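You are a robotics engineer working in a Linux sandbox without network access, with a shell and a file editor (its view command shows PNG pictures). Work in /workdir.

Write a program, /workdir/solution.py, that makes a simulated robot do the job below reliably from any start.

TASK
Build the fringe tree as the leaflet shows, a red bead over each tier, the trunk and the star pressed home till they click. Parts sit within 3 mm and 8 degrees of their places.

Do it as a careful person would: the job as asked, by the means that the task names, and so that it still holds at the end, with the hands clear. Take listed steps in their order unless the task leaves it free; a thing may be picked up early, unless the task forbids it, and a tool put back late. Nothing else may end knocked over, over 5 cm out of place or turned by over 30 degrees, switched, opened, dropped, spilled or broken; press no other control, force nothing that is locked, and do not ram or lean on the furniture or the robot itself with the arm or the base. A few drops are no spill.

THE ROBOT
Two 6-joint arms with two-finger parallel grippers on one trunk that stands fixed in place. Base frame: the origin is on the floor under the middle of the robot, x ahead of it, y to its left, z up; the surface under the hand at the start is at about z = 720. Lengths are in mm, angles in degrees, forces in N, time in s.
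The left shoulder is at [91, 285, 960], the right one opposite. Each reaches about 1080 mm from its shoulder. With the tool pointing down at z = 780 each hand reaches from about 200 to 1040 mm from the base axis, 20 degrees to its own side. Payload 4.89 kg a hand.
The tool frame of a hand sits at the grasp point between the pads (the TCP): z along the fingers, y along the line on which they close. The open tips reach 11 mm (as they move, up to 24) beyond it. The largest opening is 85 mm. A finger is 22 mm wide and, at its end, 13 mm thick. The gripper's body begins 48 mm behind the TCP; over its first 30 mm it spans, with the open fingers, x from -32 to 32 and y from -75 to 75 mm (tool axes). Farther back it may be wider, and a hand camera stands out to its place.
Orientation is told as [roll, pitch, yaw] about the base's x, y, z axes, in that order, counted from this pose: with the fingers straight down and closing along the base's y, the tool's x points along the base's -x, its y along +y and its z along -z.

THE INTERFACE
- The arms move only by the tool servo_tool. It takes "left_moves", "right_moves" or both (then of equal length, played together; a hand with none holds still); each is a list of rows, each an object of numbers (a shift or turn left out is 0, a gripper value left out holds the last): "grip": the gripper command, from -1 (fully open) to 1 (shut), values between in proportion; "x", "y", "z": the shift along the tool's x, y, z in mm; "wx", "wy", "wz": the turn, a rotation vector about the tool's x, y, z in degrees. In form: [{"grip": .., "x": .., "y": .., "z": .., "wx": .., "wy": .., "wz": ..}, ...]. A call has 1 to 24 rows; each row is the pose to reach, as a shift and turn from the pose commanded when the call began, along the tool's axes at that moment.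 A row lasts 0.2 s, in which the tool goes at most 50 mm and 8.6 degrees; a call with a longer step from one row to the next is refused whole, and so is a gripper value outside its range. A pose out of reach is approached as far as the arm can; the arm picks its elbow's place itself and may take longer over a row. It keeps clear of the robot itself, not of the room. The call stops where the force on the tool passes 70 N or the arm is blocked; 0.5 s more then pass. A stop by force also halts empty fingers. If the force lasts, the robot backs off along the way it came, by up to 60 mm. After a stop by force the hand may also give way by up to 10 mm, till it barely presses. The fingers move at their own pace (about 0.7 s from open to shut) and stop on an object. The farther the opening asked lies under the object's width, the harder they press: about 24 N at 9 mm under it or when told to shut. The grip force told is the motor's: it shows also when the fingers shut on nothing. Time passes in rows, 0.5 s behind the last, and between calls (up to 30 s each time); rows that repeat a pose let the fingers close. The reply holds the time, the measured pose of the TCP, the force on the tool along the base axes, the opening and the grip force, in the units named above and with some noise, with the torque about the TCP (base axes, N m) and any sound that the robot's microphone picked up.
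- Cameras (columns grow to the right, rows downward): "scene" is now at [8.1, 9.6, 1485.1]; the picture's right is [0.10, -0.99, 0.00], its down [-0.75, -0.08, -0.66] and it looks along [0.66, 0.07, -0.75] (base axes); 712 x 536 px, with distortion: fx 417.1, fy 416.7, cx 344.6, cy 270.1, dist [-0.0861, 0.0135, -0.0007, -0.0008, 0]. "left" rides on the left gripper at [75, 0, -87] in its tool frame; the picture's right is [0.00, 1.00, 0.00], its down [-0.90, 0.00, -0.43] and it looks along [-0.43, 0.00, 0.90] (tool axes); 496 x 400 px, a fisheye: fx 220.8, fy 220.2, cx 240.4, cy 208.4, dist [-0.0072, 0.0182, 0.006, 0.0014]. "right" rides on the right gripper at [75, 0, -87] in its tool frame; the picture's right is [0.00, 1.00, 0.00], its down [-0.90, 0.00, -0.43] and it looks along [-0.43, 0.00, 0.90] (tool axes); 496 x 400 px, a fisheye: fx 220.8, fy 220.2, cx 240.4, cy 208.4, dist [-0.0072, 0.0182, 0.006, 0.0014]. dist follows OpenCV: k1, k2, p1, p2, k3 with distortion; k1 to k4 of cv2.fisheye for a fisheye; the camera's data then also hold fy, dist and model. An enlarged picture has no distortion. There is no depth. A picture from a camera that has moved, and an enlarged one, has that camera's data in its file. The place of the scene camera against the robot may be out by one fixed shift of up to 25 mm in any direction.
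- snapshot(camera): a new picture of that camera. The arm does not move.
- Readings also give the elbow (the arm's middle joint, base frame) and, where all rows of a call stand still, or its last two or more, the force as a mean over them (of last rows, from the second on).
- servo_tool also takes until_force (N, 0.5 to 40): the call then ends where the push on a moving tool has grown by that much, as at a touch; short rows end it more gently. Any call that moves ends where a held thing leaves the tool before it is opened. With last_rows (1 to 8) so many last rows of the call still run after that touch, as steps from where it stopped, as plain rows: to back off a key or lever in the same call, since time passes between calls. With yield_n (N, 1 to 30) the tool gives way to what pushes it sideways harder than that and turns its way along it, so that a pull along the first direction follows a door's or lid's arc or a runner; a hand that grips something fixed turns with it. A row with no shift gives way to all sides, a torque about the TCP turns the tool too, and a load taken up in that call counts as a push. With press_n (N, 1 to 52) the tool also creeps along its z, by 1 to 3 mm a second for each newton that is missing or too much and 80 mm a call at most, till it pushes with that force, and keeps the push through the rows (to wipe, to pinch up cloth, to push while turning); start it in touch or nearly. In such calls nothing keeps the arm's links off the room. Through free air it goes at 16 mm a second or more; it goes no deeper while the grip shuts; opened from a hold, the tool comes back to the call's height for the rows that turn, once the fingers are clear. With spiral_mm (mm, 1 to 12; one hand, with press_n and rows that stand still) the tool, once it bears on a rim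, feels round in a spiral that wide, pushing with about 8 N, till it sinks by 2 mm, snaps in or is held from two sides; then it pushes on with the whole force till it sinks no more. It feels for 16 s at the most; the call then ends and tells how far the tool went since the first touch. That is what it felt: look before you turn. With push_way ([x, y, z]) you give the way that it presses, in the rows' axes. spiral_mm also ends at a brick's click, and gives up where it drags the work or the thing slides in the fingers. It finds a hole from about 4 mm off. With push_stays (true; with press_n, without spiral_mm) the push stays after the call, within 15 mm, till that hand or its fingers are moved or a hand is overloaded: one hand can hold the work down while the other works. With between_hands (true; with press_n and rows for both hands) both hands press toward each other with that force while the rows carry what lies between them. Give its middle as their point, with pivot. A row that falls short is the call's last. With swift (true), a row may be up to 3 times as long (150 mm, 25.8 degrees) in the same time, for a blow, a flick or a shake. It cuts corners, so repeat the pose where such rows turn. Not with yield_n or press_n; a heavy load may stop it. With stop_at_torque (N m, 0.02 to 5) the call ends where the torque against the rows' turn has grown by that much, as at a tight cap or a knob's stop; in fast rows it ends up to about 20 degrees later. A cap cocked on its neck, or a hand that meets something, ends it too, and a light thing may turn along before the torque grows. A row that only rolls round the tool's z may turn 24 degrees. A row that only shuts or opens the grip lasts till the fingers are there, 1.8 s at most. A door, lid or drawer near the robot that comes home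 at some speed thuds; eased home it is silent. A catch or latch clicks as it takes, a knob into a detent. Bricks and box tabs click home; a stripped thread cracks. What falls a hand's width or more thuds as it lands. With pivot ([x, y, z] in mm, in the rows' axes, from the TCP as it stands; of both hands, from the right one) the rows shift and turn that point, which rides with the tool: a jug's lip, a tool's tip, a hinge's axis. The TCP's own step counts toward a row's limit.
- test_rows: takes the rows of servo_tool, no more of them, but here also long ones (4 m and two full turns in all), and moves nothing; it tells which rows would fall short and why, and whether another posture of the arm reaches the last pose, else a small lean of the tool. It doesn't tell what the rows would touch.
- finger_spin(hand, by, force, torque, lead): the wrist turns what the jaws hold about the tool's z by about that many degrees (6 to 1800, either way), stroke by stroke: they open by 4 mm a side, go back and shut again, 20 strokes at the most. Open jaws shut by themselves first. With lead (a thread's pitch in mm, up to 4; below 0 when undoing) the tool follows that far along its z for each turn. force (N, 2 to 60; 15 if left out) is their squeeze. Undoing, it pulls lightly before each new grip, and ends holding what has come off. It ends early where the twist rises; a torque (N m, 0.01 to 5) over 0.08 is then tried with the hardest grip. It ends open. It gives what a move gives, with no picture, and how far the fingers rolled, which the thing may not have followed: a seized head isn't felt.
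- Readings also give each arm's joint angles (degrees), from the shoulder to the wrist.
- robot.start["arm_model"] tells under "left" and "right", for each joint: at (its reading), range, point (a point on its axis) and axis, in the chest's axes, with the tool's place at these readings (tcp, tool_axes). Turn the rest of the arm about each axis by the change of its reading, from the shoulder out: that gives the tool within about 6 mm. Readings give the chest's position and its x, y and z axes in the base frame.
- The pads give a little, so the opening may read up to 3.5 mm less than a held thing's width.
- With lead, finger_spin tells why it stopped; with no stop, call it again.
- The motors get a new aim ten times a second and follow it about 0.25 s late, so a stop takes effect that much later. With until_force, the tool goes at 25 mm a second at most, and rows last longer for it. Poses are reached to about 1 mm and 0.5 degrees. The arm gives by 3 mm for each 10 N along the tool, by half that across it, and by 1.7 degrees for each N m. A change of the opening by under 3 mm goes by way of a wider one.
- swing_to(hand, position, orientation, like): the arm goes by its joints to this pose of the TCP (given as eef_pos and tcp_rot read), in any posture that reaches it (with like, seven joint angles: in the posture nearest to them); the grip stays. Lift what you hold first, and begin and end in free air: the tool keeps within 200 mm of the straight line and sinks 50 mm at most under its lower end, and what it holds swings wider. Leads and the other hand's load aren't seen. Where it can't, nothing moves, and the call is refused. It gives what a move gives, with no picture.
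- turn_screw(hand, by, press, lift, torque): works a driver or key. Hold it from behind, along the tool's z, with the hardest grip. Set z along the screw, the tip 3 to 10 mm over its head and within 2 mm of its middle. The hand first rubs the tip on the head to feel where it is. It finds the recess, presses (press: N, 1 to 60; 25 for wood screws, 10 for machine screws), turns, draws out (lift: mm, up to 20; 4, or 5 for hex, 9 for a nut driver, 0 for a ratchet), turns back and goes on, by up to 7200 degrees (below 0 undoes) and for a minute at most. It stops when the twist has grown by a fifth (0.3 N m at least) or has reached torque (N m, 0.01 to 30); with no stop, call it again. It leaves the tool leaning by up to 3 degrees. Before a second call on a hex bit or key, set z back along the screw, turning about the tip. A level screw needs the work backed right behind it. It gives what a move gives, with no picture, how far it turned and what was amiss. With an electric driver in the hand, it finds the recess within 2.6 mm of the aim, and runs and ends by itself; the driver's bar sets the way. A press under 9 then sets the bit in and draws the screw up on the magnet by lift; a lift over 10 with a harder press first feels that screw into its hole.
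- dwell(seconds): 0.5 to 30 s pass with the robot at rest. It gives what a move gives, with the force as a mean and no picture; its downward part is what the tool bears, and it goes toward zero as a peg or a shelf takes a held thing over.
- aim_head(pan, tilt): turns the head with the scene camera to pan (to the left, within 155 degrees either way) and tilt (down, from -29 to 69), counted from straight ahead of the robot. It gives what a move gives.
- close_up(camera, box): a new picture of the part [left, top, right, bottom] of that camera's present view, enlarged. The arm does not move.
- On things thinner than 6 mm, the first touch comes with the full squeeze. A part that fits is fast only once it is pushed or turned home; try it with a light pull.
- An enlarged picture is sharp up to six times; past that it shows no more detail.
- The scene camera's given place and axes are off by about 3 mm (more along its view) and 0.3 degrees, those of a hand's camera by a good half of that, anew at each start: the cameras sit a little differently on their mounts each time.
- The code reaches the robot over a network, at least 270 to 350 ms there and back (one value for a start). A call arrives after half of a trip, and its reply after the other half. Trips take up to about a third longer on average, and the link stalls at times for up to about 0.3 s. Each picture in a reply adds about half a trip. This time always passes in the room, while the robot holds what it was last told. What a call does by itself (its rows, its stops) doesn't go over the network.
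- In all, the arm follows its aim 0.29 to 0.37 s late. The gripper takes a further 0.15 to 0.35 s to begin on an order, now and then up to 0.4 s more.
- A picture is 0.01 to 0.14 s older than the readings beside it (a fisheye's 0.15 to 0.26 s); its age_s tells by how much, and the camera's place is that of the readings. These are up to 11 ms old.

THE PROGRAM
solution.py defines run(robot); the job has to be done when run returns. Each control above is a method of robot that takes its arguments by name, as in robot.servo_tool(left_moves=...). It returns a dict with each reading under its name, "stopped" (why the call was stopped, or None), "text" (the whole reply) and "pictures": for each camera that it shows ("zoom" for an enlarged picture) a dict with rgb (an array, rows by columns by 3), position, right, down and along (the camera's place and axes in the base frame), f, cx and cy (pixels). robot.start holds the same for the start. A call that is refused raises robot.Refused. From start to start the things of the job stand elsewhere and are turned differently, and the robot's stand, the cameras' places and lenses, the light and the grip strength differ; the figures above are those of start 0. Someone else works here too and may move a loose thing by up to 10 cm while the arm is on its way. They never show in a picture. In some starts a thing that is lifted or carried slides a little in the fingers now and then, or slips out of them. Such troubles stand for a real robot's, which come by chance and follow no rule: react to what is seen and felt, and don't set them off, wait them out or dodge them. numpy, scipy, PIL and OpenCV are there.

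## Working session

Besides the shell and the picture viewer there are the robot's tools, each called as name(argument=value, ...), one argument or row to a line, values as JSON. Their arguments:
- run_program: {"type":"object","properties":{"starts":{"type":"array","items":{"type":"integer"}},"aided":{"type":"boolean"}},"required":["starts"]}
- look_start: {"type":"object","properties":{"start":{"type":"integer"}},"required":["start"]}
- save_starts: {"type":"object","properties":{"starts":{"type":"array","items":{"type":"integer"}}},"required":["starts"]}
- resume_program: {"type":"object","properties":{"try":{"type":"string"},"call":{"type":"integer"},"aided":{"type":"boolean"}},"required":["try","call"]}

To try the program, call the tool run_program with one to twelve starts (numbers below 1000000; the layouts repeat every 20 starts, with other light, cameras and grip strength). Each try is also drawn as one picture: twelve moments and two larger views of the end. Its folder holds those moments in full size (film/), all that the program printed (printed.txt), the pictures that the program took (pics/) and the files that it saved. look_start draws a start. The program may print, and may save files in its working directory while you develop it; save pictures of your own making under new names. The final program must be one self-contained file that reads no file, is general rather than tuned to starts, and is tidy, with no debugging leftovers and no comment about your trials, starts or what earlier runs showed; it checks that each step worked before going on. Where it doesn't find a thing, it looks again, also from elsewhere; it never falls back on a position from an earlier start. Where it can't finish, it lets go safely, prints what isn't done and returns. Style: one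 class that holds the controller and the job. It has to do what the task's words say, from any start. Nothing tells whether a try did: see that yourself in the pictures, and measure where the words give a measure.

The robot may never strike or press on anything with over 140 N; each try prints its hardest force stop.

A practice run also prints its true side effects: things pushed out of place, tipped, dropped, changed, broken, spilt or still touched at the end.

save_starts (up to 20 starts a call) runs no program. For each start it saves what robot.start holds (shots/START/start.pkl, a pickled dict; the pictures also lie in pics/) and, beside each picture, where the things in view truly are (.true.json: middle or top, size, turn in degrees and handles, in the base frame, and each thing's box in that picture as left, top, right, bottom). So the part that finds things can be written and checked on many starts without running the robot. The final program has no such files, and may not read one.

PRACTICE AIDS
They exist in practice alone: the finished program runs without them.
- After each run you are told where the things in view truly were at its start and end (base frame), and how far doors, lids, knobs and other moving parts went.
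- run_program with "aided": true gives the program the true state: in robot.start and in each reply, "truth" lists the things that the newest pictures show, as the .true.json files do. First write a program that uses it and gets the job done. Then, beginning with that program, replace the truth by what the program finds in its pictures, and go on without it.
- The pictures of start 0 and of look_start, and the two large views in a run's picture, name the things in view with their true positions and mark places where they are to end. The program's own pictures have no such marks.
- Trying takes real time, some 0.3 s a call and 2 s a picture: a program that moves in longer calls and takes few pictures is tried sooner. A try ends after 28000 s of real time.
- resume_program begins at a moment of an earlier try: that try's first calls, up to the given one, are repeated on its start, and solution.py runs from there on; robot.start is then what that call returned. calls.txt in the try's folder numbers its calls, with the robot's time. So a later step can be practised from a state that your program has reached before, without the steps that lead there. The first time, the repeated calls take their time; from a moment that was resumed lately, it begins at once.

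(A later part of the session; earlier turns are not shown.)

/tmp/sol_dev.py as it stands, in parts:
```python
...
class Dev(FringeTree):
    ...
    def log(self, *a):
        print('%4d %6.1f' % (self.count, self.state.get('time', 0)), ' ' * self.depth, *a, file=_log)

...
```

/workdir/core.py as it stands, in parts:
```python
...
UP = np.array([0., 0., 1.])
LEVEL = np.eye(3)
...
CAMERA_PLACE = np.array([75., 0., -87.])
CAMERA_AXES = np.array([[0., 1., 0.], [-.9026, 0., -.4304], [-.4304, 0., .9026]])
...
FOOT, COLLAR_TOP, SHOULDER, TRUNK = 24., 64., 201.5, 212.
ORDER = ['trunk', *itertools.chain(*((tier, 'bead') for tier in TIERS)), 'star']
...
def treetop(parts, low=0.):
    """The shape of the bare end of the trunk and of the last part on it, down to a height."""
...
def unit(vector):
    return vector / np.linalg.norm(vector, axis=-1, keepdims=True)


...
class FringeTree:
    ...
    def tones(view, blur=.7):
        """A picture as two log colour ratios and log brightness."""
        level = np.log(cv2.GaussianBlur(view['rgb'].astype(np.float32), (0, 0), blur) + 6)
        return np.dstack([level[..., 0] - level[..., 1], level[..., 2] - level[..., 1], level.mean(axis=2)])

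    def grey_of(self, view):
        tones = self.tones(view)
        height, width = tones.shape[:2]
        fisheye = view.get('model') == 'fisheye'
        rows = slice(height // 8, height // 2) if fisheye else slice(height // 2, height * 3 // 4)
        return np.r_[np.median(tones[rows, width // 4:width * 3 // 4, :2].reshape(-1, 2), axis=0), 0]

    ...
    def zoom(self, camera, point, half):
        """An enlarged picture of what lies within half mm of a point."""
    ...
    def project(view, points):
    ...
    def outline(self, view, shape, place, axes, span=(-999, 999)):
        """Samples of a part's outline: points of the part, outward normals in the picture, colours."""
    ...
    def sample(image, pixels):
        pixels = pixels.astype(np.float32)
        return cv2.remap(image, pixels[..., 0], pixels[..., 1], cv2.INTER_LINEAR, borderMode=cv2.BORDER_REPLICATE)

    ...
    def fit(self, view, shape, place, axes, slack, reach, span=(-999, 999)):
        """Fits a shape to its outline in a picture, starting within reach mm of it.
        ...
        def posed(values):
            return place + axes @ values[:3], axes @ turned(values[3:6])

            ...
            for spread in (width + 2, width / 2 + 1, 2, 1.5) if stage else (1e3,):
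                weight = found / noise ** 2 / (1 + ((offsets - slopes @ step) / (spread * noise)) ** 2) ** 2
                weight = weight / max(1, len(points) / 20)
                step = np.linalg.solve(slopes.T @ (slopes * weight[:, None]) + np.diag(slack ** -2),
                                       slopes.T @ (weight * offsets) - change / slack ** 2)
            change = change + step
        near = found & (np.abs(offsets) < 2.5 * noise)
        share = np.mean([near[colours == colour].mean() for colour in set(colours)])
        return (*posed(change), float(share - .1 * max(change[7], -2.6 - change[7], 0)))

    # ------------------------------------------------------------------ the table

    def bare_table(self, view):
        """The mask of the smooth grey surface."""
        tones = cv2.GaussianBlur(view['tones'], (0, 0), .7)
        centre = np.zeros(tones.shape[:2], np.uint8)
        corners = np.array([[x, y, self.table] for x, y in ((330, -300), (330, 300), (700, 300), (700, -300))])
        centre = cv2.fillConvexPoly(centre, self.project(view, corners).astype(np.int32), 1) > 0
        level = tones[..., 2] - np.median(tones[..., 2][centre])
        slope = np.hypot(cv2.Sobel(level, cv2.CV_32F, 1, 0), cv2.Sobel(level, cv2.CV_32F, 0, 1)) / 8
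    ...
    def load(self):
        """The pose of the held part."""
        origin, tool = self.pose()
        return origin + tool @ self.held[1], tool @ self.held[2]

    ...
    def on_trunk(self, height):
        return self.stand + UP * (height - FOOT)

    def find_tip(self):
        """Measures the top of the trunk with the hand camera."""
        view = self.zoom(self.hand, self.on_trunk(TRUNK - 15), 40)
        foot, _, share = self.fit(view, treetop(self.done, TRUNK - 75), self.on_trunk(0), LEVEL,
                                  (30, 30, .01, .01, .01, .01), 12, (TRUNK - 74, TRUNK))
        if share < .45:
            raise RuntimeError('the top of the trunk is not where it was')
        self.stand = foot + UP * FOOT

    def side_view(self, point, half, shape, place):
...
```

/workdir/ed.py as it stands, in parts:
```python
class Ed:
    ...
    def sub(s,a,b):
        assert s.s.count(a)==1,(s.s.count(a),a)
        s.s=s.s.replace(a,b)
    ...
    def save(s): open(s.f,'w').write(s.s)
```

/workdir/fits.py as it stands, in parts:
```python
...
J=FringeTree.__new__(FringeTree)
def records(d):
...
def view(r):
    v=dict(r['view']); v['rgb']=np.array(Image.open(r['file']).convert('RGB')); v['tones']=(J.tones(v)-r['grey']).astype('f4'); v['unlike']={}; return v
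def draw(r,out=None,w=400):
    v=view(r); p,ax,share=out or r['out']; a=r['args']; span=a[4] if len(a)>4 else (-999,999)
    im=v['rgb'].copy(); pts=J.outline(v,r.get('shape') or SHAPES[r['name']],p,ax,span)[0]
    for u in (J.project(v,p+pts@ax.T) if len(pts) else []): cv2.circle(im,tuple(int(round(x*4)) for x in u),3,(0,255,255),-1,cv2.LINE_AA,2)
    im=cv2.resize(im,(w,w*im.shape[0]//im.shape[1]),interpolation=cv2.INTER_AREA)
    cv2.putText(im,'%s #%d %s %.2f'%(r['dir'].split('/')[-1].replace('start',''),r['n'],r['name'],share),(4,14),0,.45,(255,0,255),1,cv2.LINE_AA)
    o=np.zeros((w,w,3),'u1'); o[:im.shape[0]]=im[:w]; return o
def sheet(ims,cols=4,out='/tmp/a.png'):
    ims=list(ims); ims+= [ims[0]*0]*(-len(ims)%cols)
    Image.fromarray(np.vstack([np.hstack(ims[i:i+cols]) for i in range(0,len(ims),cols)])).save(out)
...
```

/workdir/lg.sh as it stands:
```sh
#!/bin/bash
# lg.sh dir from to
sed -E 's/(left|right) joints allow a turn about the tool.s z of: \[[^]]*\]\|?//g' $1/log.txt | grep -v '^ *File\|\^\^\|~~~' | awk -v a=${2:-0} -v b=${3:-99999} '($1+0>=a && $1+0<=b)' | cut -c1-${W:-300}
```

View /workdir/m1.png

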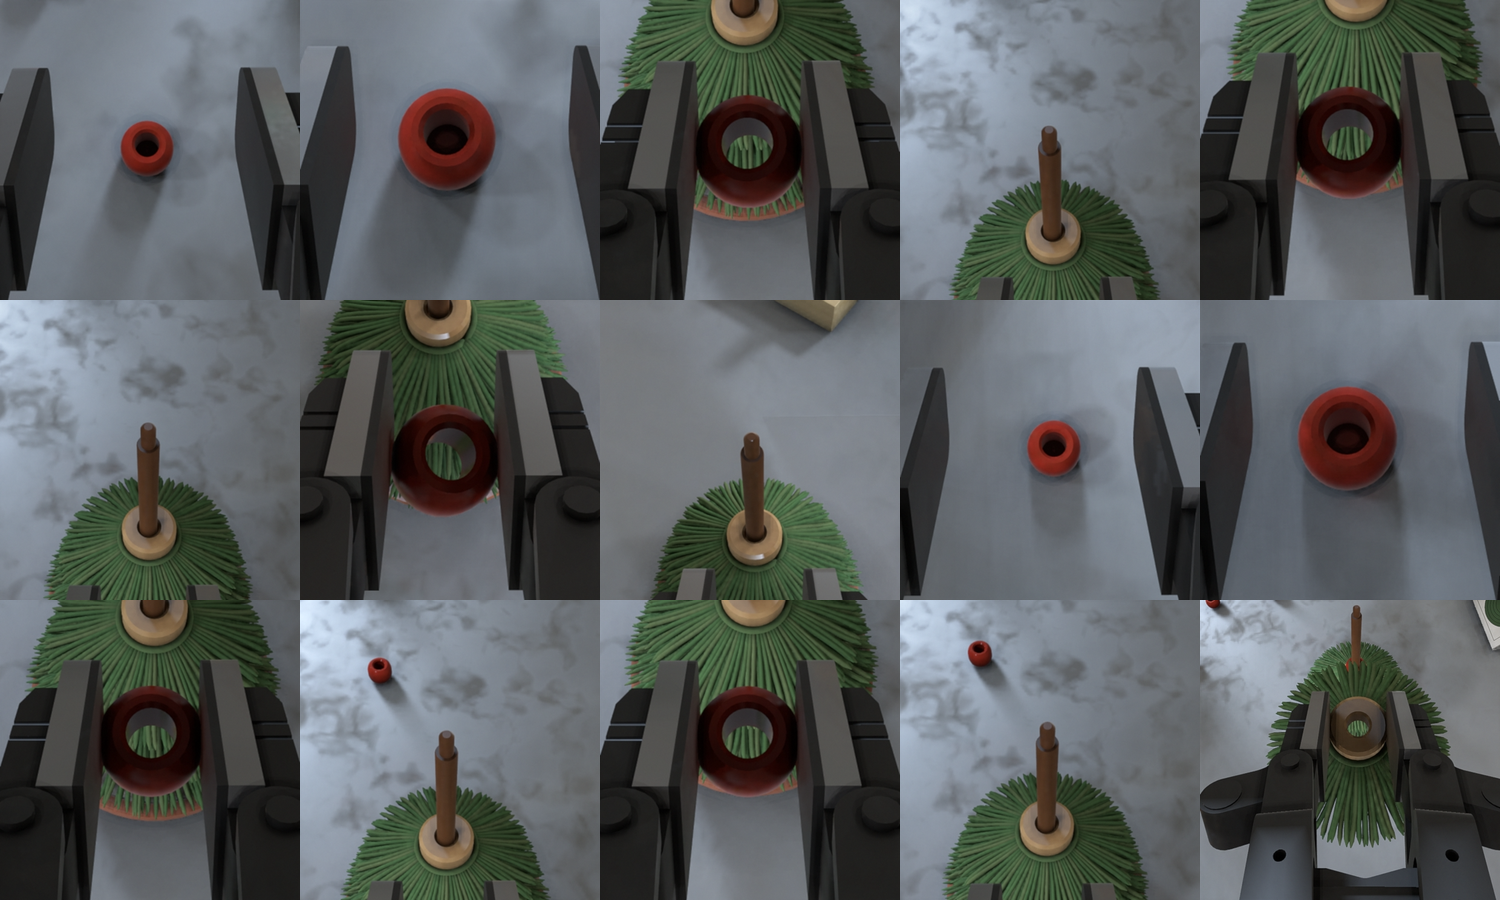

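```bash
cd /workdir && cat core.py dev.py > solution.py
```

```text
(no output)
```

run_program(
  starts=[109],
  aided=true,
)

```text
start 109: the program ran to its end; ended at 729 s after 357 calls; force stops 0; side effects: none; picture: runs/027_start109/film.png
truly, at the start (base frame, mm): tree stand middle [525.0, 100.0, 743.0], turned -90.0 degrees; largest fringe tier middle [713.0, 13.0, 744.0], turned -81.0 degrees; spacer bead middle [339.0, 302.0, 727.0], turned -52.0 degrees; large fringe tier middle [621.0, 257.0, 742.0], turned 111.0 degrees; spacer bead middle [306.0, 201.0, 727.0], turned -38.0 degrees; medium fringe tier middle [454.0, -51.0, 740.0], turned 146.0 degrees; spacer bead middle [370.0, 106.0, 727.0], turned -124.0 degrees; small fringe tier middle [380.0, 437.0, 738.0], turned -140.0 degrees; spacer bead middle [434.0, 302.0, 727.0], turned -165.0 degrees; smallest fringe tier middle [283.0, -131.0, 736.0], turned 123.0 degrees; spacer bead middle [467.0, 217.0, 727.0], turned -163.0 degrees; tree trunk middle [589.0, -222.0, 832.0], turned -116.0 degrees; wooden star middle [517.0, -187.0, 779.0], turned -116.0 degrees; trunk holder middle [553.0, -204.0, 740.0], turned -116.0 degrees; tree leaflet middle [829.0, 360.0, 853.0], turned -90.0 degrees; blue cord arch middle [565.0, 621.0, 770.0], turned 0.0 degrees
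truly, at the end (base frame, mm): tree stand middle [525.0, 100.0, 743.0], turned -90.0 degrees; largest fringe tier middle [526.0, 100.0, 794.0], turned -80.0 degrees; spacer bead middle [525.0, 101.0, 933.0], turned -41.0 degrees; large fringe tier middle [525.0, 100.0, 823.0], turned 61.0 degrees; spacer bead middle [526.0, 101.0, 907.0], turned -38.0 degrees; medium fringe tier middle [526.0, 100.0, 852.0], turned 146.0 degrees; spacer bead middle [526.0, 100.0, 853.0], turned -134.0 degrees; small fringe tier middle [526.0, 100.0, 881.0], turned -141.0 degrees; spacer bead middle [526.0, 100.0, 880.0], turned 146.0 degrees; smallest fringe tier middle [525.0, 101.0, 910.0], turned 123.0 degrees; spacer bead middle [526.0, 100.0, 826.0], turned -156.0 degrees; tree trunk middle [525.0, 100.0, 848.0], turned -96.0 degrees; wooden star middle [525.0, 100.0, 973.0], turned -90.0 degrees; orange cord arch middle [565.0, 709.0, 798.0], turned 0.0 degrees; green cord arch middle [565.0, 665.0, 784.0], turned 0.0 degrees; blue cord arch middle [565.0, 621.0, 770.0], turned 0.0 degrees
the bead did not reach its seat
```

```bash
cd /workdir && cp core.py solution.py; grep -n '!!' runs/027_start109/log.txt; grep 'mount {' runs/027_start109/log.txt | tail -1; grep 'FIT.*\(inspect\|find_tip\)' runs/027_start109/log.txt | cut -c1-220
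```

```text
350: 209  431.1   !! mount bead RuntimeError('the bead did not reach its seat')
  39   80.0  mount {'scene': [-4.42, -9.64, 15.86, 0.0, 0.0, 0.0], 'right': [-2.38, 0.38, -4.27, -0.33, -0.18, -0.01], 'left': [-0.15, -0.1, -2.71, -0.22, 0.19, 0.07]} stand [525.15, 99.78, 766.59]
  64  119.9    FIT 90 inspect trunk [525.5, 100.6, 796.1] moved [-1.1, -0.0, 1.5] turn [0.2, -0.1, -0.0] share 0.99 ERR [1.0, -1.8, 2.1] tilt 0/0
  83  163.2    FIT 94 inspect largest tier [507.6, -8.5, 1006.8] moved [0.1, -0.5, 0.5] turn [0.1, 1.0, -0.0] share 0.82 ERR [0.6, -0.7, 0.8] tilt 1/0
  84  163.2   FIT 95 find_tip trunk [525.1, 99.5, 742.6] moved [-0.2, 0.6, -0.0] turn [-0.0, -0.0, 0.0] share 0.89 ERR [0.1, -0.5, 0.6] tilt 0/0
 106  214.5    FIT 100 inspect bead [526.3, 171.4, 973.5] moved [1.4, 0.5, 0.4] turn [0.0, -2.7, 0.0] share 0.93 ERR [0.3, 0.7, 1.0] tilt 3/1
 107  214.5   FIT 101 find_tip trunk [525.5, 100.7, 742.6] moved [0.4, 1.2, -0.0] turn [0.0, 0.0, -0.0] share 0.98 ERR [0.5, 0.7, 0.6] tilt 0/0
 130  264.8    FIT 106 inspect large tier [509.3, 203.8, 1003.2] moved [-0.9, 0.7, 0.5] turn [-0.1, 1.3, -0.0] share 0.75 ERR [0.2, 1.0, 1.2] tilt 1/0
 131  264.8   FIT 107 find_tip trunk [525.5, 100.9, 742.6] moved [-0.0, 0.2, -0.0] turn [-0.0, 0.0, 0.0] share 1.00 ERR [0.5, 0.9, 0.6] tilt 0/0
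 156  318.8    FIT 112 inspect bead [497.3, 29.6, 972.0] moved [-0.2, -0.4, -0.2] turn [-0.1, -2.8, 0.0] share 0.87 ERR [0.2, -0.7, 0.5] tilt 3/1
 157  318.8   FIT 113 find_tip trunk [525.2, 99.6, 742.6] moved [-0.3, -1.3, -0.0] turn [-0.0, -0.0, 0.0] share 0.99 ERR [0.2, -0.4, 0.6] tilt 0/0
 180  369.4    FIT 118 inspect medium tier [510.2, 2.5, 1000.7] moved [-0.4, -0.7, 0.7] turn [0.0, 1.1, 0.0] share 0.68 ERR [0.2, -0.7, 0.7] tilt 1/0
 181  369.4   FIT 119 find_tip trunk [525.5, 99.8, 742.6] moved [0.3, 0.2, -0.0] turn [-0.0, -0.0, 0.0] share 0.98 ERR [0.5, -0.2, 0.6] tilt 0/0
 204  421.9    FIT 124 inspect bead [539.2, 26.5, 970.7] moved [1.2, -0.1, 0.3] turn [-0.1, -2.5, 0.0] share 0.94 ERR [0.3, 0.2, 0.2] tilt 2/0
 205  421.9   FIT 125 find_tip trunk [525.7, 98.4, 742.6] moved [0.2, -1.4, -0.0] turn [0.0, -0.0, -0.0] share 0.89 ERR [0.7, -2.6, 0.6] tilt 0/0
 211  434.4    FIT 126 inspect bead [538.3, 24.8, 972.4] moved [-0.1, -0.0, 0.1] turn [-0.0, 0.0, 0.0] share 0.93 ERR [0.3, -0.2, 0.9] tilt 0/3
 212  434.4   FIT 127 find_tip trunk [525.6, 98.8, 742.6] moved [-0.1, 0.4, -0.0] turn [0.0, -0.0, -0.0] share 0.83 ERR [0.6, -2.2, 0.6] tilt 0/0
 247  504.8    FIT 132 inspect small tier [511.7, 185.8, 999.2] moved [-0.5, 0.8, 0.8] turn [-0.0, 1.7, 0.0] share 0.62 ERR [0.6, 0.9, 1.2] tilt 2/0
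 248  504.8   FIT 133 find_tip trunk [525.7, 101.0, 742.6] moved [0.1, 2.3, -0.0] turn [-0.0, 0.0, 0.0] share 0.88 ERR [0.7, 1.0, 0.6] tilt 0/0
 273  559.1    FIT 144 inspect bead [590.2, 140.1, 970.4] moved [1.0, 0.4, -0.4] turn [-0.1, -3.6, -0.0] share 0.80 ERR [0.6, -0.7, -0.1] tilt 4/0
 274  559.1   FIT 145 find_tip trunk [526.0, 100.1, 742.6] moved [0.3, -0.9, -0.0] turn [0.0, 0.0, 0.0] share 0.95 ERR [1.0, 0.1, 0.6] tilt 0/0
 297  607.5    FIT 150 inspect smallest tier [579.5, 38.0, 991.8] moved [0.6, -0.3, 0.3] turn [0.0, 1.2, 0.0] share 0.42 ERR [0.5, -0.1, 0.3] tilt 1/0
 298  607.5   FIT 151 find_tip trunk [525.7, 100.0, 742.6] moved [-0.3, -0.1, -0.0] turn [0.0, -0.0, -0.0] share 0.57 ERR [0.7, 0.0, 0.6] tilt 0/0
 319  652.7    FIT 162 inspect bead [551.1, 171.3, 974.1] moved [0.9, 0.3, -0.0] turn [-0.0, -2.1, -0.0] share 0.88 ERR [0.1, 0.6, 0.6] tilt 2/1
 320  652.7   FIT 163 find_tip trunk [525.7, 101.2, 742.6] moved [0.0, 1.2, 0.0] turn [0.0, 0.0, -0.0] share 0.68 ERR [0.7, 1.2, 0.6] tilt 0/0
 345  702.3   FIT 168 find_tip trunk [525.3, 99.9, 742.6] moved [-0.4, -1.3, 0.0] turn [-0.0, 0.0, -0.0] share 0.80 ERR [0.3, -0.1, 0.6] tilt 0/0
 347  705.4    FIT 170 inspect star [528.4, 98.3, 972.9] moved [0.2, -0.1, 1.3] turn [0.2, -0.4, -0.0] share 0.80 ERR [0.4, -0.8, 2.4] tilt 0/0
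```

```bash
cd /workdir && cat fits.py; cat stats.py; W=260 ./lg.sh runs/027_start109 198 226; ls runs
```

```text
import pickle,glob,cv2,sys,numpy as np
from PIL import Image
from core import *
J=FringeTree.__new__(FringeTree)
def records(d):
    out=[]; zs=sorted(glob.glob(d+'/pics/*_zoom.png'))
    try: f=open(d+'/fits.pkl','rb')
    except FileNotFoundError: return out
    while True:
        try: r=pickle.load(f)
        except EOFError: break
        r['dir']=d; r['file']=zs[r['view']['index']] if r['view']['index']<len(zs) else None; out.append(r)
    return out
def view(r):
    v=dict(r['view']); v['rgb']=np.array(Image.open(r['file']).convert('RGB')); v['tones']=(J.tones(v)-r['grey']).astype('f4'); v['unlike']={}; return v
def draw(r,out=None,w=400):
    v=view(r); p,ax,share=out or r['out']; a=r['args']; span=a[4] if len(a)>4 else (-999,999)
    im=v['rgb'].copy(); pts=J.outline(v,r.get('shape') or SHAPES[r['name']],p,ax,span)[0]
    for u in (J.project(v,p+pts@ax.T) if len(pts) else []): cv2.circle(im,tuple(int(round(x*4)) for x in u),3,(0,255,255),-1,cv2.LINE_AA,2)
    im=cv2.resize(im,(w,w*im.shape[0]//im.shape[1]),interpolation=cv2.INTER_AREA)
    cv2.putText(im,'%s #%d %s %.2f'%(r['dir'].split('/')[-1].replace('start',''),r['n'],r['name'],share),(4,14),0,.45,(255,0,255),1,cv2.LINE_AA)
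    o=np.zeros((w,w,3),'u1'); o[:im.shape[0]]=im[:w]; return o
def sheet(ims,cols=4,out='/tmp/a.png'):
    ims=list(ims); ims+= [ims[0]*0]*(-len(ims)%cols)
    Image.fromarray(np.vstack([np.hstack(ims[i:i+cols]) for i in range(0,len(ims),cols)])).save(out)
if __name__=='__main__':
    ims=[]
    for a in sys.argv[1:]:
        d,ns=a.split(':'); R={r['n']:r for r in records('runs/'+d.replace('_','_start'))}
        ims+=[draw(R[int(n)]) for n in ns.split(',')]
    sheet(ims,min(4,len(ims)))
import sys,glob,collections
from fits import *
G=collections.defaultdict(list)
for pat in sys.argv[1:]:
  for d in sorted(glob.glob('runs/'+pat+'_start*')):
    for r in records(d):
        if r['caller']=='recognise': continue
        nm=r['name']; nm='tier' if 'tier' in nm else nm
        e=r['err'] if r['err'] is not None else np.zeros(3)
        G[r['caller'],nm].append((np.hypot(*e[:2]),e[2],r['out'][2],d[5:].replace('start',''),r['n']))
for k,v in sorted(G.items()):
    a=np.array([x[:3] for x in v]); w=v[a[:,0].argmax()]; l=v[a[:,2].argmin()]
    print('%-11s %-12s n=%3d xy %.1f %.1f %.1f (%s:%d) | z %.1f..%.1f..%.1f | share %.2f (%s:%d) p10 %.2f'%(*k,len(v),np.median(a[:,0]),np.percentile(a[:,0],90),w[0],w[3],w[4],a[:,1].min(),np.median(a[:,1]),a[:,1].max(),l[2],l[3],l[4],np.percentile(a[:,2],10)))
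 198  408.6      servo l 6 {'until_force': 5} [444.4, 294.8, 748.1] F [0.2, -0.2, -0.2] w 38.4 0.1 
 199  410.0      servo l 2  [443.7, 295.6, 747.2] F [0.3, 0.2, 0.3] w 38.4 0.0 
 200  411.4      servo l 2  [444.8, 296.6, 745.4] F [-0.1, -0.5, -0.2] w 38.4 0.0 
 201  413.2      servo l 1  [444.8, 296.6, 745.4] F [0.1, -0.4, 0.4] w 20.7 41.1 
 201  413.2   held [-11.6, 0.0, 25.0] tilt 0.0
 202  418.1     servo l 15  [508.9, 151.4, 1018.9] F [0.7, 0.0, -0.1] w 20.7 40.5 
 203  421.9     servo l 14  [541.5, 13.7, 995.3] F [0.3, 0.1, 0.3] w 20.7 40.8 
 204  421.9   inspect
 204  421.9    FIT 124 inspect bead [539.2, 26.5, 970.7] moved [1.2, -0.1, 0.3] turn [-0.1, -2.5, 0.0] share 0.94 ERR [0.3, 0.2, 0.2] tilt 2/0
 204  421.9   held [-10.6, 0.1, 25.7] tilt 2.5
 205  421.9   FIT 125 find_tip trunk [525.7, 98.4, 742.6] moved [0.2, -1.4, -0.0] turn [0.0, -0.0, -0.0] share 0.89 ERR [0.7, -2.6, 0.6] tilt 0/0
 206  425.5     servo l 7  [527.2, 86.1, 984.8] F [0.0, 0.1, -0.7] w 20.7 40.8 
 207  427.0     servo l 2  [528.3, 87.1, 983.7] F [0.3, -0.8, 0.5] w 20.7 41.2 
 207  427.0   lower 12 4
 208  429.0      servo l 6 {'until_force': 4} [528.1, 87.3, 977.6] F [-0.7, 1.4, -0.9] w 20.7 40.4 TOUCH 6
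 208  429.0   -> 5.37 load [526.0, 99.1, 952.5]
 209  431.1     servo l 6  [528.0, 86.4, 997.4] F [-1.1, 0.1, -0.2] w 20.7 41.0 
 209  431.1   !! mount bead RuntimeError('the bead did not reach its seat')
 209  431.1  mount bead
 210  434.4     servo l 8  [540.3, 13.3, 997.5] F [0.4, 0.0, -1.4] w 20.7 40.4 
 211  434.4   inspect
 211  434.4    FIT 126 inspect bead [538.3, 24.8, 972.4] moved [-0.1, -0.0, 0.1] turn [-0.0, 0.0, 0.0] share 0.93 ERR [0.3, -0.2, 0.9] tilt 0/3
 211  434.4   held [-10.6, 0.1, 25.6] tilt 0.3
 212  434.4   FIT 127 find_tip trunk [525.6, 98.8, 742.6] moved [-0.1, 0.4, -0.0] turn [0.0, -0.0, -0.0] share 0.83 ERR [0.6, -2.2, 0.6] tilt 0/0
 213  438.2     servo l 7  [526.9, 85.1, 985.3] F [0.2, -0.7, -1.1] w 20.7 40.9 
 214  439.6     servo l 2  [528.2, 85.8, 984.1] F [-0.9, -0.2, 0.0] w 20.7 40.9 
 215  441.0     servo l 2  [528.1, 88.1, 982.8] F [-0.4, -0.2, -0.6] w 20.7 41.3 
 216  442.4     servo l 2  [527.2, 87.3, 983.8] F [-0.2, 0.4, -0.3] w 20.7 41.1 
 216  442.4   lower 12 4
 217  444.6      servo l 6 {'until_force': 4} [528.3, 87.2, 973.2] F [-1.7, 1.0, 1.5] w 20.7 41.6 
 217  444.6   -> 1.08 load [526.2, 98.8, 948.2]
 217  444.6   lower 8 6
 218  446.4      servo l 8 {'until_force': 6} [528.0, 87.4, 969.8] F [-0.3, 0.8, 0.9] w 20.7 40.6 TOUCH 5
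 218  446.4   -> 6.66 load [525.9, 99.0, 944.7]
 218  446.4   lower 8 6
 219  448.1      servo l 6 {'until_force': 6} [527.9, 87.1, 969.6] F [0.3, 1.0, 0.9] w 20.7 40.8 TOUCH 4
 219  448.1   -> 6.52 load [525.9, 98.8, 944.6]
 220  449.7     servo l 2  [528.0, 87.2, 972.6] F [-0.1, -0.4, 0.3] w 20.7 40.6 
 220  449.7   lower 8 6
 221  451.8      servo l 8 {'until_force': 6} [526.5, 88.0, 968.4] F [0.4, 0.6, 0.5] w 20.7 41.1 TOUCH 6
 221  451.8   -> 5.28 load [525.7, 99.6, 943.4]
 222  453.2     servo l 2  [528.2, 87.1, 971.1] F [-0.3, 0.9, 0.7] w 20.7 41.2 
 222  453.2   lower 8 6
 223  455.0      servo l 7 {'until_force': 6} [528.5, 87.3, 969.3] F [-1.3, 0.5, 0.6] w 20.7 41.1 TOUCH 5
 223  455.0   -> 6.24 load [525.2, 99.1, 944.3]
 224  456.4     servo l 2  [527.6, 86.9, 971.5] F [-0.5, 2.1, 0.6] w 20.7 41.3 
 224  456.4   lower 8 6
 225  458.1      servo l 7 {'until_force': 6} [527.4, 86.5, 969.8] F [0.1, 2.7, 1.4] w 20.7 41.0 TOUCH 4
 225  458.1   -> 6.6 load [525.3, 99.2, 944.7]
 226  459.4     servo l 2  [528.5, 87.3, 971.7] F [-0.4, 0.3, -0.5] w 20.7 40.7 
 226  459.4   lower 8 6
002_start0
003_start0
004_start0
005_start0
006_start0
007_start0
007_start1
007_start10
007_start12
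007_start16
007_start17
007_start18
007_start2
007_start3
007_start5
007_start7
007_start9
008_start0
008_start1
008_start2
009_start0
009_start1
010_start0
010_start1
010_start2
011_start0
011_start1
011_start2
011_start3
012_start0
012_start1
012_start2
012_start4
012_start5
013_start1
013_start10
013_start11
013_start12
013_start13
013_start14
013_start15
013_start5
013_start6
013_start7
013_start8
013_start9
014_start16
014_start17
014_start18
014_start19
014_start28
014_start3
015_start12
015_start16
015_start19
015_start3
015_start5
015_start8
016_start20
016_start21
016_start22
016_start23
016_start24
016_start25
016_start26
016_start32
016_start36
016_start37
016_start38
016_start39
017_start32
018_start12
018_start20
018_start22
018_start27
018_start28
018_start29
018_start30
018_start31
018_start32
018_start33
018_start34
018_start35
019_start0
019_start1
019_start13
019_start16
019_start17
019_start19
019_start3
019_start4
019_start5
019_start6
019_start7
019_start9
020_start40
020_start41
020_start42
020_start43
020_start44
020_start45
020_start46
020_start47
020_start48
020_start49
020_start50
020_start52
021_start53
021_start54
021_start55
021_start56
021_start57
021_start58
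021_start59
021_start60
021_start61
021_start62
021_start63
021_start64
022_start65
022_start66
022_start67
022_start68
022_start69
022_start70
022_start71
022_start72
022_start74
022_start79
023_start63
023_start65
023_start68
023_start69
023_start73
023_start77
024_start62
024_start77
025_start77
026_start100
026_start101
026_start102
026_start103
026_start104
026_start105
026_start106
026_start107
026_start108
026_start109
026_start110
026_start111
027_start109
```

```bash
cd /workdir && python - <<'E'
from fits import *
R={r['n']:r for r in records('runs/027_start109')}
ims=[]
for n in (119,125,127,133):
    r=R[n]; print(n, r['view']['place'], r['out'][0], r['truth']['centre'], r['truth']['tilt'], r['view']['rgb'].shape if 'rgb' in r['view'] else '')
    ims.append(draw(r,w=600))
sheet(ims,2,'m1.png')
E
W=200 ./lg.sh runs/027_start109 226 240; python stats.py 018 020 027 | grep 'find_tip\|inspect'
```

```text
119 [ 501.88743478  -28.05576191 1145.73270283] [525.46496107  99.77260741 742.58597113] [525.0, 100.0, 848.0] 0 
125 [ 545.64626953   -5.65197499 1111.50381875] [525.70529362  98.39016122 742.58595052] [525.0, 101.0, 848.0] 0 
127 [ 5.43421425e+02 -4.28601379e-01  1.11465253e+03] [525.58606207  98.76956055 742.58593464] [525.0, 101.0, 848.0] 0 
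133 [ 505.34896085  215.32666816 1141.11419953] [525.66734741 101.03215202 742.5859207 ] [525.0, 100.0, 848.0] 0 
 226  459.4     servo l 2  [528.5, 87.3, 971.7] F [-0.4, 0.3, -0.5] w 20.7 40.7 
 226  459.4   lower 8 6
 227  461.8      servo l 7 {'until_force': 6} [527.3, 88.1, 964.3] F [-0.5, 0.3, 0.0] w 20.7 41.1 
 227  461.8   -> 1.21 load [525.2, 98.6, 939.3]
 227  461.8   lower 25 8
 228  465.6      servo l 14 {'until_force': 8} [527.5, 89.6, 901.7] F [-0.4, -0.3, -0.3] w 20.7 40.7 
 228  465.6   -> -0.99 load [525.6, 99.9, 876.6]
 228  465.6   lower 7 4
 229  467.8      servo l 8 {'until_force': 4} [527.5, 88.3, 897.8] F [0.9, 1.4, 1.4] w 20.7 40.4 TOUCH 7
 229  467.8   -> 5.17 load [525.4, 98.7, 872.8]
 229  467.8   let_go
 230  469.6      servo l 1  [527.5, 88.3, 897.8] F [0.2, 1.1, -0.4] w 36.7 0.1 
 231  471.6      servo l 5  [537.5, 36.6, 944.4] F [0.4, 1.2, -0.4] w 36.7 0.0 
 231  471.6  mount small tier
 232  476.2     servo l 15  [603.9, 232.3, 1097.7] F [-0.5, 0.0, 0.3] w 36.7 0.1 
 233  480.0     servo l 14  [600.5, 568.3, 1203.4] F [0.2, -0.2, 0.2] w 36.7 0.1 
 234  480.0   FIT 128 find_tree trunk [526.7, 100.0, 742.6] moved [1.1, 1.2, -0.0] turn [-0.0, -0.0, -0.0] share 0.80 ERR [1.7, -0.0, 0.6] tilt 0/0
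 234  480.0   sits
 235  480.0    FIT 129 sits trunk [526.5, 99.4, 742.7] moved [0.9, 0.6, 0.1] turn [-0.0, 0.0, 0.0] share 0.86 ERR [1.5, -0.6, 0.7] tilt 0/0
 235  480.0   -> True load None
 235  480.0   survey
 236  480.0   things smallest(279, -133) small(379, 441) bead(302, 201) bead(336, 304) star(516, -190) stand [525.6, 98.8, 766.6]
 236  480.0   plan_pick
 236  480.0   ->  small tier [379.7, 441.3, 744.6] left az -80 gap 32
 236  480.0   pick left
 237  486.9      servo l 12  [374.7, 477.3, 881.3] F [-0.2, -0.9, 0.2] w 43.6 0.1 
 238  486.9    FIT 130 locate small tier [380.4, 437.5, 744.6] moved [3.8, 0.1, 0.0] turn [-0.0, -0.0, 0.0] share 0.96 ERR [0.4, 0.5, 0.6] tilt 0/0
 239  489.7      servo l 5  [377.2, 450.7, 793.2] F [-0.1, 0.8, -0.2] w 43.6 0.1 
 240  489.7    FIT 131 locate small tier [380.6, 437.4, 744.6] moved [0.2, 0.1, 0.0] turn [-0.0, 0.0, 0.0] share 0.95 ERR [0.6, 0.4, 0.6] tilt 0/0
find_tip    trunk        n=277 xy 0.8 1.5 2.9 (018_30:90) | z 0.2..0.7..1.1 | share 0.56 (018_31:120) p10 0.70
inspect     bead         n=125 xy 0.8 1.3 1.7 (020_52:103) | z -0.9..0.8..3.4 | share 0.62 (020_47:135) p10 0.79
inspect     fallen bead  n=  1 xy 1.9 1.9 1.9 (018_22:169) | z 0.1..0.1..0.1 | share 0.93 (018_22:169) p10 0.93
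inspect     fallen star  n=  1 xy 1.0 1.0 1.0 (020_48:175) | z 1.3..1.3..1.3 | share 0.85 (020_48:175) p10 0.85
inspect     star         n= 24 xy 0.6 1.0 1.1 (018_20:161) | z 0.7..1.9..3.2 | share 0.80 (027_109:170) p10 0.87
inspect     tier         n=126 xy 0.9 1.4 1.9 (018_33:129) | z -0.2..1.1..2.2 | share 0.42 (027_109:150) p10 0.53
inspect     trunk        n= 25 xy 0.8 1.3 2.0 (027_109:90) | z 0.7..1.4..3.6 | share 0.91 (018_20:99) p10 0.95
```

View /workdir/m1.png

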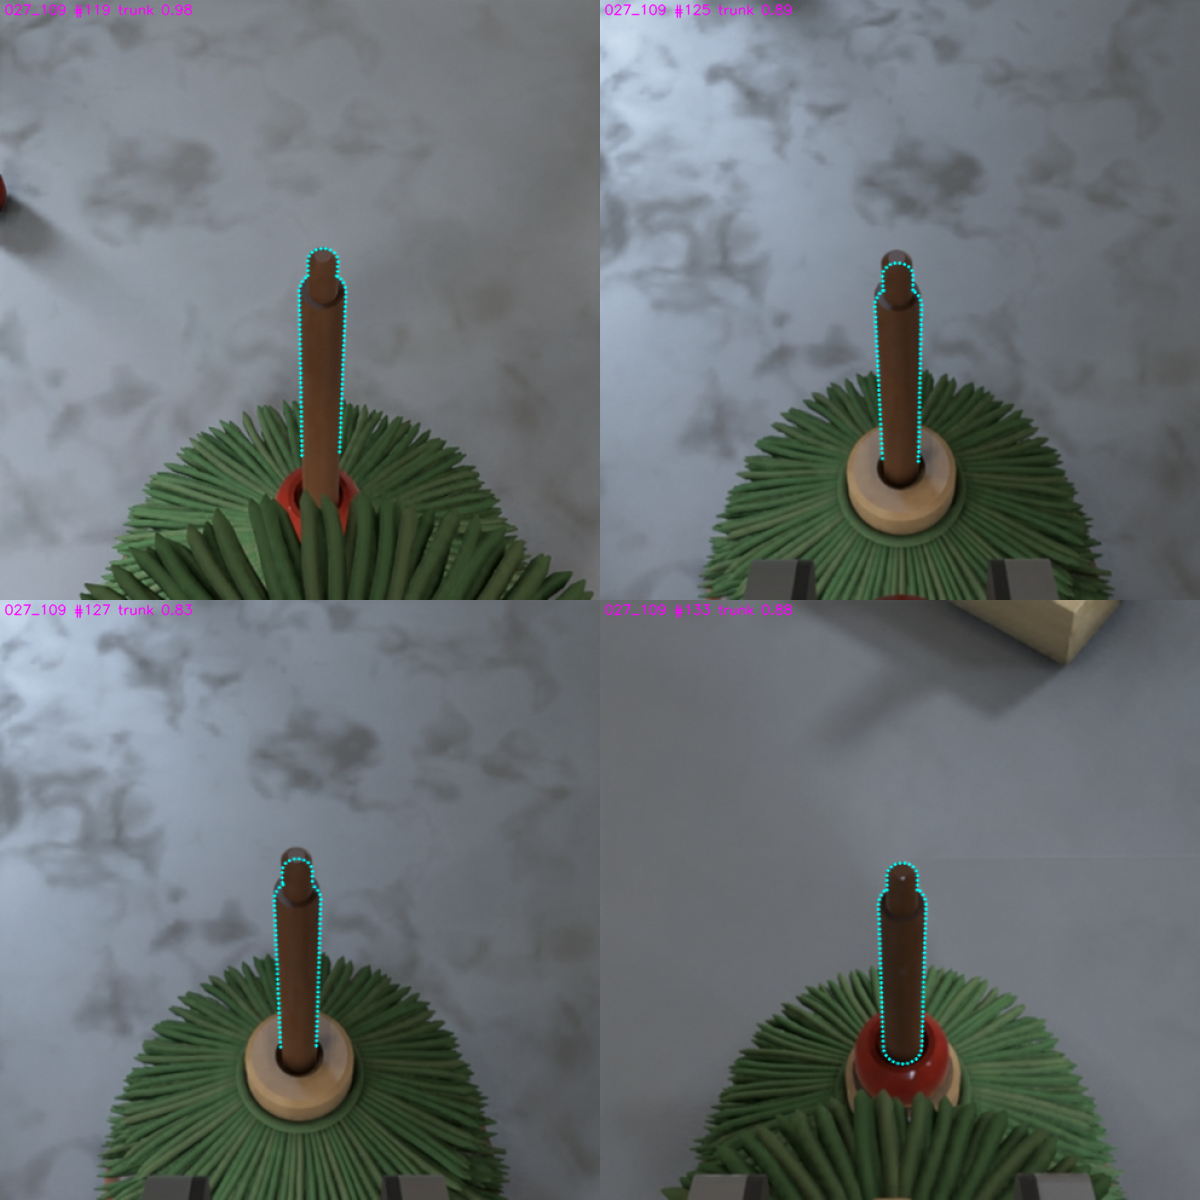

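```bash
cd /workdir && cat > t_tip.py <<'E'
import glob,pickle
from fits import *
rows=[]
for pat in ('018','020','021','022','027','016'):
    for d in sorted(glob.glob('runs/'+pat+'_start*')):
        R=records(d)
        for i,r in enumerate(R):
            if r['caller']=='find_tip' and r['err'] is not None and r['file'] and r['out'][2]>.45:
                prev=R[i-1] if R[i-1]['caller']=='inspect' and R[i-1]['err'] is not None and R[i-1]['name']!='trunk' else None
                r['held_err']=None if prev is None else prev['err']; r['held']=prev and prev['name']
                rows.append(r)
print(len(rows))
pickle.dump(rows,open('tips.pkl','wb'))
def along(r,p):
    d=unit((p-r['view']['place'])*[1,1,0]); e=p-np.array(r['truth']['centre'])
    return e@d, e@np.cross(UP,d)
a=np.array([along(r,r['out'][0]) for r in rows])
print('along',np.percentile(a[:,0],[0,1,5,25,50,75,95,99,100]).round(1)); print('across',np.percentile(a[:,1],[0,1,5,25,50,75,95,99,100]).round(1))
o=np.argsort(a[:,0])
ims=[]
for i in list(o[:18])+list(o[-6:]):
    r=rows[i]; v=view(r); p=r['out'][0]
    c=J.project(v,(p+UP*206)[None])[0]; s=int(v['f']*11/np.linalg.norm(p+UP*206-v['place']))
    x,y=int(c[0]),int(c[1]); k=240/(2*s)
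    im=cv2.resize(v['rgb'][y-s:y+s,x-s:x+s],(240,240),interpolation=cv2.INTER_CUBIC)
    pts=J.outline(v,r['shape'],p,LEVEL,r['args'][4])[0]
    for u in J.project(v,p+pts): cv2.circle(im,tuple(((u+.5-[x-s,y-s])*k).astype(int).tolist()),1,(0,255,255),-1)
    cv2.putText(im,'%s #%d %.1f s%d'%(r['dir'][5:].replace('start',''),r['n'],a[i,0],s),(2,12),0,.45,(255,0,255),1,cv2.LINE_AA); ims.append(im)
sheet(ims,6,'m1.png')
E
python t_tip.py
```

```text
12
along [-2.7 -2.7 -2.5 -1.  -0.7 -0.4 -0.1 -0.1 -0.1]
across [-0.5 -0.5 -0.5 -0.3 -0.2  0.4  0.7  0.8  0.8]
```

View /workdir/m1.png

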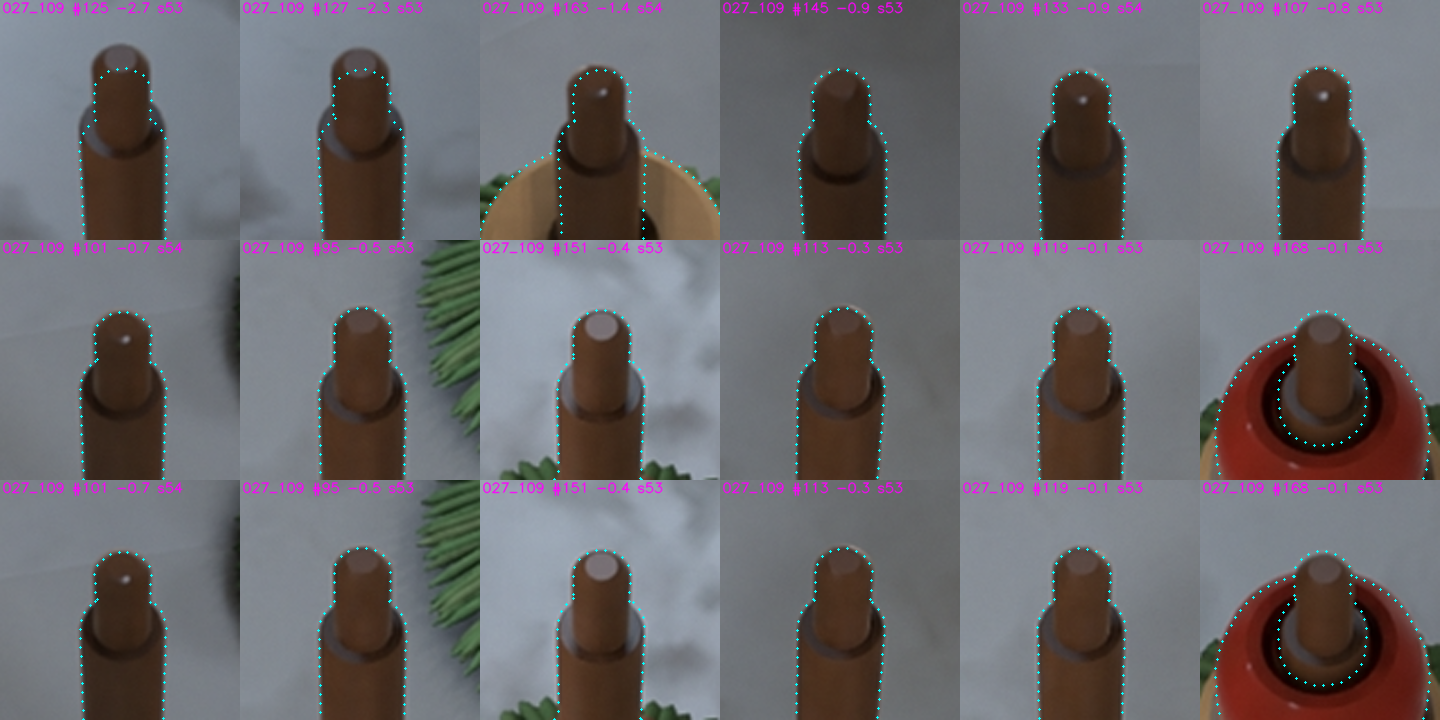

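```bash
cd /workdir && cat runs/026_start109/pics/240_zoom.json | head -c 700; echo; cat ed.py; cat > e3.py <<'E'
from ed import Ed
e=Ed()
e.sub('''        return (*posed(change), float(share - .1 * max(change[7], -2.6 - change[7], 0)))
''','''        return (*posed(change), float(share - .1 * max(change[7], -2.6 - change[7], 0)))

    def sharpest(self, view, shape, place, span):
        """The place close by, at the same height, that lays an outline on the sharpest edges of any colour."""
        points, normals, _ = self.outline(view, shape, place, LEVEL, span)
        places = place + [(x, y, 0) for x, y in itertools.product(np.arange(-3.6, 3.7, .15), repeat=2)]
        spots = self.project(view, (places[:, None] + points).reshape(-1, 3)).reshape(len(places), -1, 2)
        level = np.log(view['rgb'].astype(np.float32) + 6)
        contrast = self.sample(level, spots + normals * 1.2) - self.sample(level, spots - normals * 1.2)
        return places[np.sqrt(np.linalg.norm(contrast, axis=2)).sum(axis=1).argmax()]
''')
e.sub('''        """Measures the top of the trunk with the hand camera."""
        view = self.zoom(self.hand, self.on_trunk(TRUNK - 15), 40)
        foot, _, share = self.fit(view, treetop(self.done, TRUNK - 75), self.on_trunk(0), LEVEL,
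                                  (30, 30, .01, .01, .01, .01), 12, (TRUNK - 74, TRUNK))
        if share < .45:
            raise RuntimeError('the top of the trunk is not where it was')
        self.stand = foot + UP * FOOT
''','''        """Measures the top of the trunk with the hand camera: by colour, then by edges, as a sheen may grey it."""
        view, shape = self.zoom(self.hand, self.on_trunk(TRUNK - 15), 40), treetop(self.done, TRUNK - 75)
        foot, _, share = self.fit(view, shape, self.on_trunk(0), LEVEL, (30, 30, .01, .01, .01, .01), 12,
                                  (TRUNK - 74, TRUNK))
        if share < .45:
            raise RuntimeError('the top of the trunk is not where it was')
        self.stand = self.sharpest(view, shape[:2], foot, (SHOULDER - 8, TRUNK)) + UP * FOOT
''')
e.save()
E
python e3.py
```

```text
{"position": [545.8, -1.9, 1112.9], "right": [0.9843, 0.1761, -0.001], "down": [0.1603, -0.898, -0.4097], "along": [-0.073, 0.4031, -0.9122], "f": 967.3, "cx": 261.9, "cy": 374.5, "age_s": 0.165}
class Ed:
    def __init__(s,f='core.py'): s.f=f; s.s=open(f).read()
    def sub(s,a,b):
        assert s.s.count(a)==1,(s.s.count(a),a)
        s.s=s.s.replace(a,b)
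    def between(s,a,b,new):
        i=s.s.index(a); j=s.s.index(b,i) if b else len(s.s)
        s.s=s.s[:i]+new+s.s[j:]
    def save(s): open(s.f,'w').write(s.s)
```

```bash
cd /workdir && cat > t_tip.py <<'E'
import glob,pickle,json,time
from fits import *
S={100:(544,152),101:(582,-63),102:(533,101),103:(667,-56),104:(524,-56),105:(563,-60),106:(528,10),107:(604,-30),108:(596,73),109:(525,99),110:(355,247),111:(563,131)}
out=[]
for st,xy in S.items():
    d='runs/026_start%d/pics/'%st; k=0
    v0=json.load(open(d+'000_left.json')); v0['rgb']=np.array(Image.open(d+'000_left.png').convert('RGB')); grey=J.grey_of(v0)
    foot=np.array([*xy,742.6])
    for f in sorted(glob.glob(d+'*_zoom.json')):
        v=json.load(open(f)); v['place']=np.array(v['position']); v['axes']=np.array([v['right'],v['down'],v['along']])
        dist=np.linalg.norm(foot+UP*197-v['place'])
        if not 120<dist<290 or v['place'][2]<1080: continue
        v['rgb']=np.array(Image.open(f[:-4]+'png').convert('RGB')); h,w=v['rgb'].shape[:2]
        c=J.project(v,(foot+UP*197)[None])[0]
        if np.linalg.norm(c-[w/2,h/2])>45: continue
        v['tones']=(J.tones(v)-grey).astype('f4'); v['unlike']={}
        tool=(CAMERA_AXES.T@v['axes']).T; v['hand']=(v['place']-tool@CAMERA_PLACE,tool,22)
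        k+=1; best=None
        for n in {min(k,11),max(1,min(k-4,11))} if st==109 else {min(k,11)}:
            shape=treetop(ORDER[:n],TRUNK-75)
            p,_,share=J.fit(v,shape,foot,LEVEL,(30,30,.01,.01,.01,.01),12,(TRUNK-74,TRUNK))
            if best is None or share>best[1]: best=(p,share,shape)
        p,share,shape=best
        t=time.process_time(); q=J.sharpest(v,shape[:2],p,(SHOULDER-8,TRUNK)); t=time.process_time()-t
        dd=unit((p-v['place'])*[1,1,0])
        c=J.project(v,(q+UP*206)[None])[0]; s=int(v['f']*11/np.linalg.norm(p+UP*206-v['place']))
        x,y=int(c[0]),int(c[1]); kk=240/(2*s)
        im=cv2.resize(v['rgb'][y-s:y+s,x-s:x+s],(240,240),interpolation=cv2.INTER_CUBIC)
        for pp,col in ((p,(255,0,255)),(q,(0,255,255))):
            pts=J.outline(v,shape[:2],pp,LEVEL,(SHOULDER-8,TRUNK))[0]
            for u in J.project(v,pp+pts): cv2.circle(im,tuple(((u+.5-[x-s,y-s])*kk).astype(int).tolist()),1,col,-1)
        cv2.putText(im,'%d/%d %.1f %.1f sh%.2f'%(st,k,(q-p)@dd,(q-p)@np.cross(UP,dd),share),(2,12),0,.45,(255,255,0),1,cv2.LINE_AA)
        out.append(((q-p)@dd,(q-p)@np.cross(UP,dd),im))
    print(st,k,t)
a=np.array([o[:2] for o in out])
print('along',np.percentile(a[:,0],[0,1,5,25,50,75,95,99,100]).round(1)); print('across',np.percentile(a[:,1],[0,1,5,25,50,75,95,99,100]).round(1))
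o=np.argsort(a[:,0]); o2=np.argsort(-abs(a[:,1]))
sheet([out[i][2] for i in list(o[::-1][:12])+list(o[:6])+list(o2[:6])],6,'m1.png')
for r in records('runs/027_start109'):
    if r['caller']=='find_tip':
        v=view(r); p=r['out'][0]; q=J.sharpest(v,r['shape'][:2],p,(SHOULDER-8,TRUNK)); dd=unit((p-v['place'])*[1,1,0]); T=np.array(r['truth']['centre'])
        print(r['n'],'%.1f -> %.1f'%((p-T)@dd,(q-T)@dd))
E
python t_tip.py
```

```text
100 11 0.040211902000000244
101 11 0.0423744690000003
102 11 0.04628106100000018
103 11 0.03922256900000143
104 11 0.05324148100000059
105 11 0.03994781000000103
106 11 0.0366673829999975
107 11 0.03502686399999888
108 11 0.05931459199999978
109 15 0.058674277000001496
110 11 0.04569871200000364
111 11 0.05947653199999792
along [-1.9 -1.2 -0.9 -0.3 -0.2 -0.1  0.5  2.4  2.5]
across [-0.6 -0.5 -0.4 -0.   0.   0.1  0.1  0.5  0.6]
95 -0.5 -> -0.7
101 -0.7 -> -0.8
107 -0.8 -> -1.1
113 -0.3 -> -0.3
119 -0.1 -> -0.3
125 -2.7 -> -0.4
127 -2.3 -> -0.3
133 -0.9 -> -1.0
145 -0.9 -> -1.2
151 -0.4 -> -0.5
163 -1.4 -> -1.0
168 -0.1 -> -0.4
```

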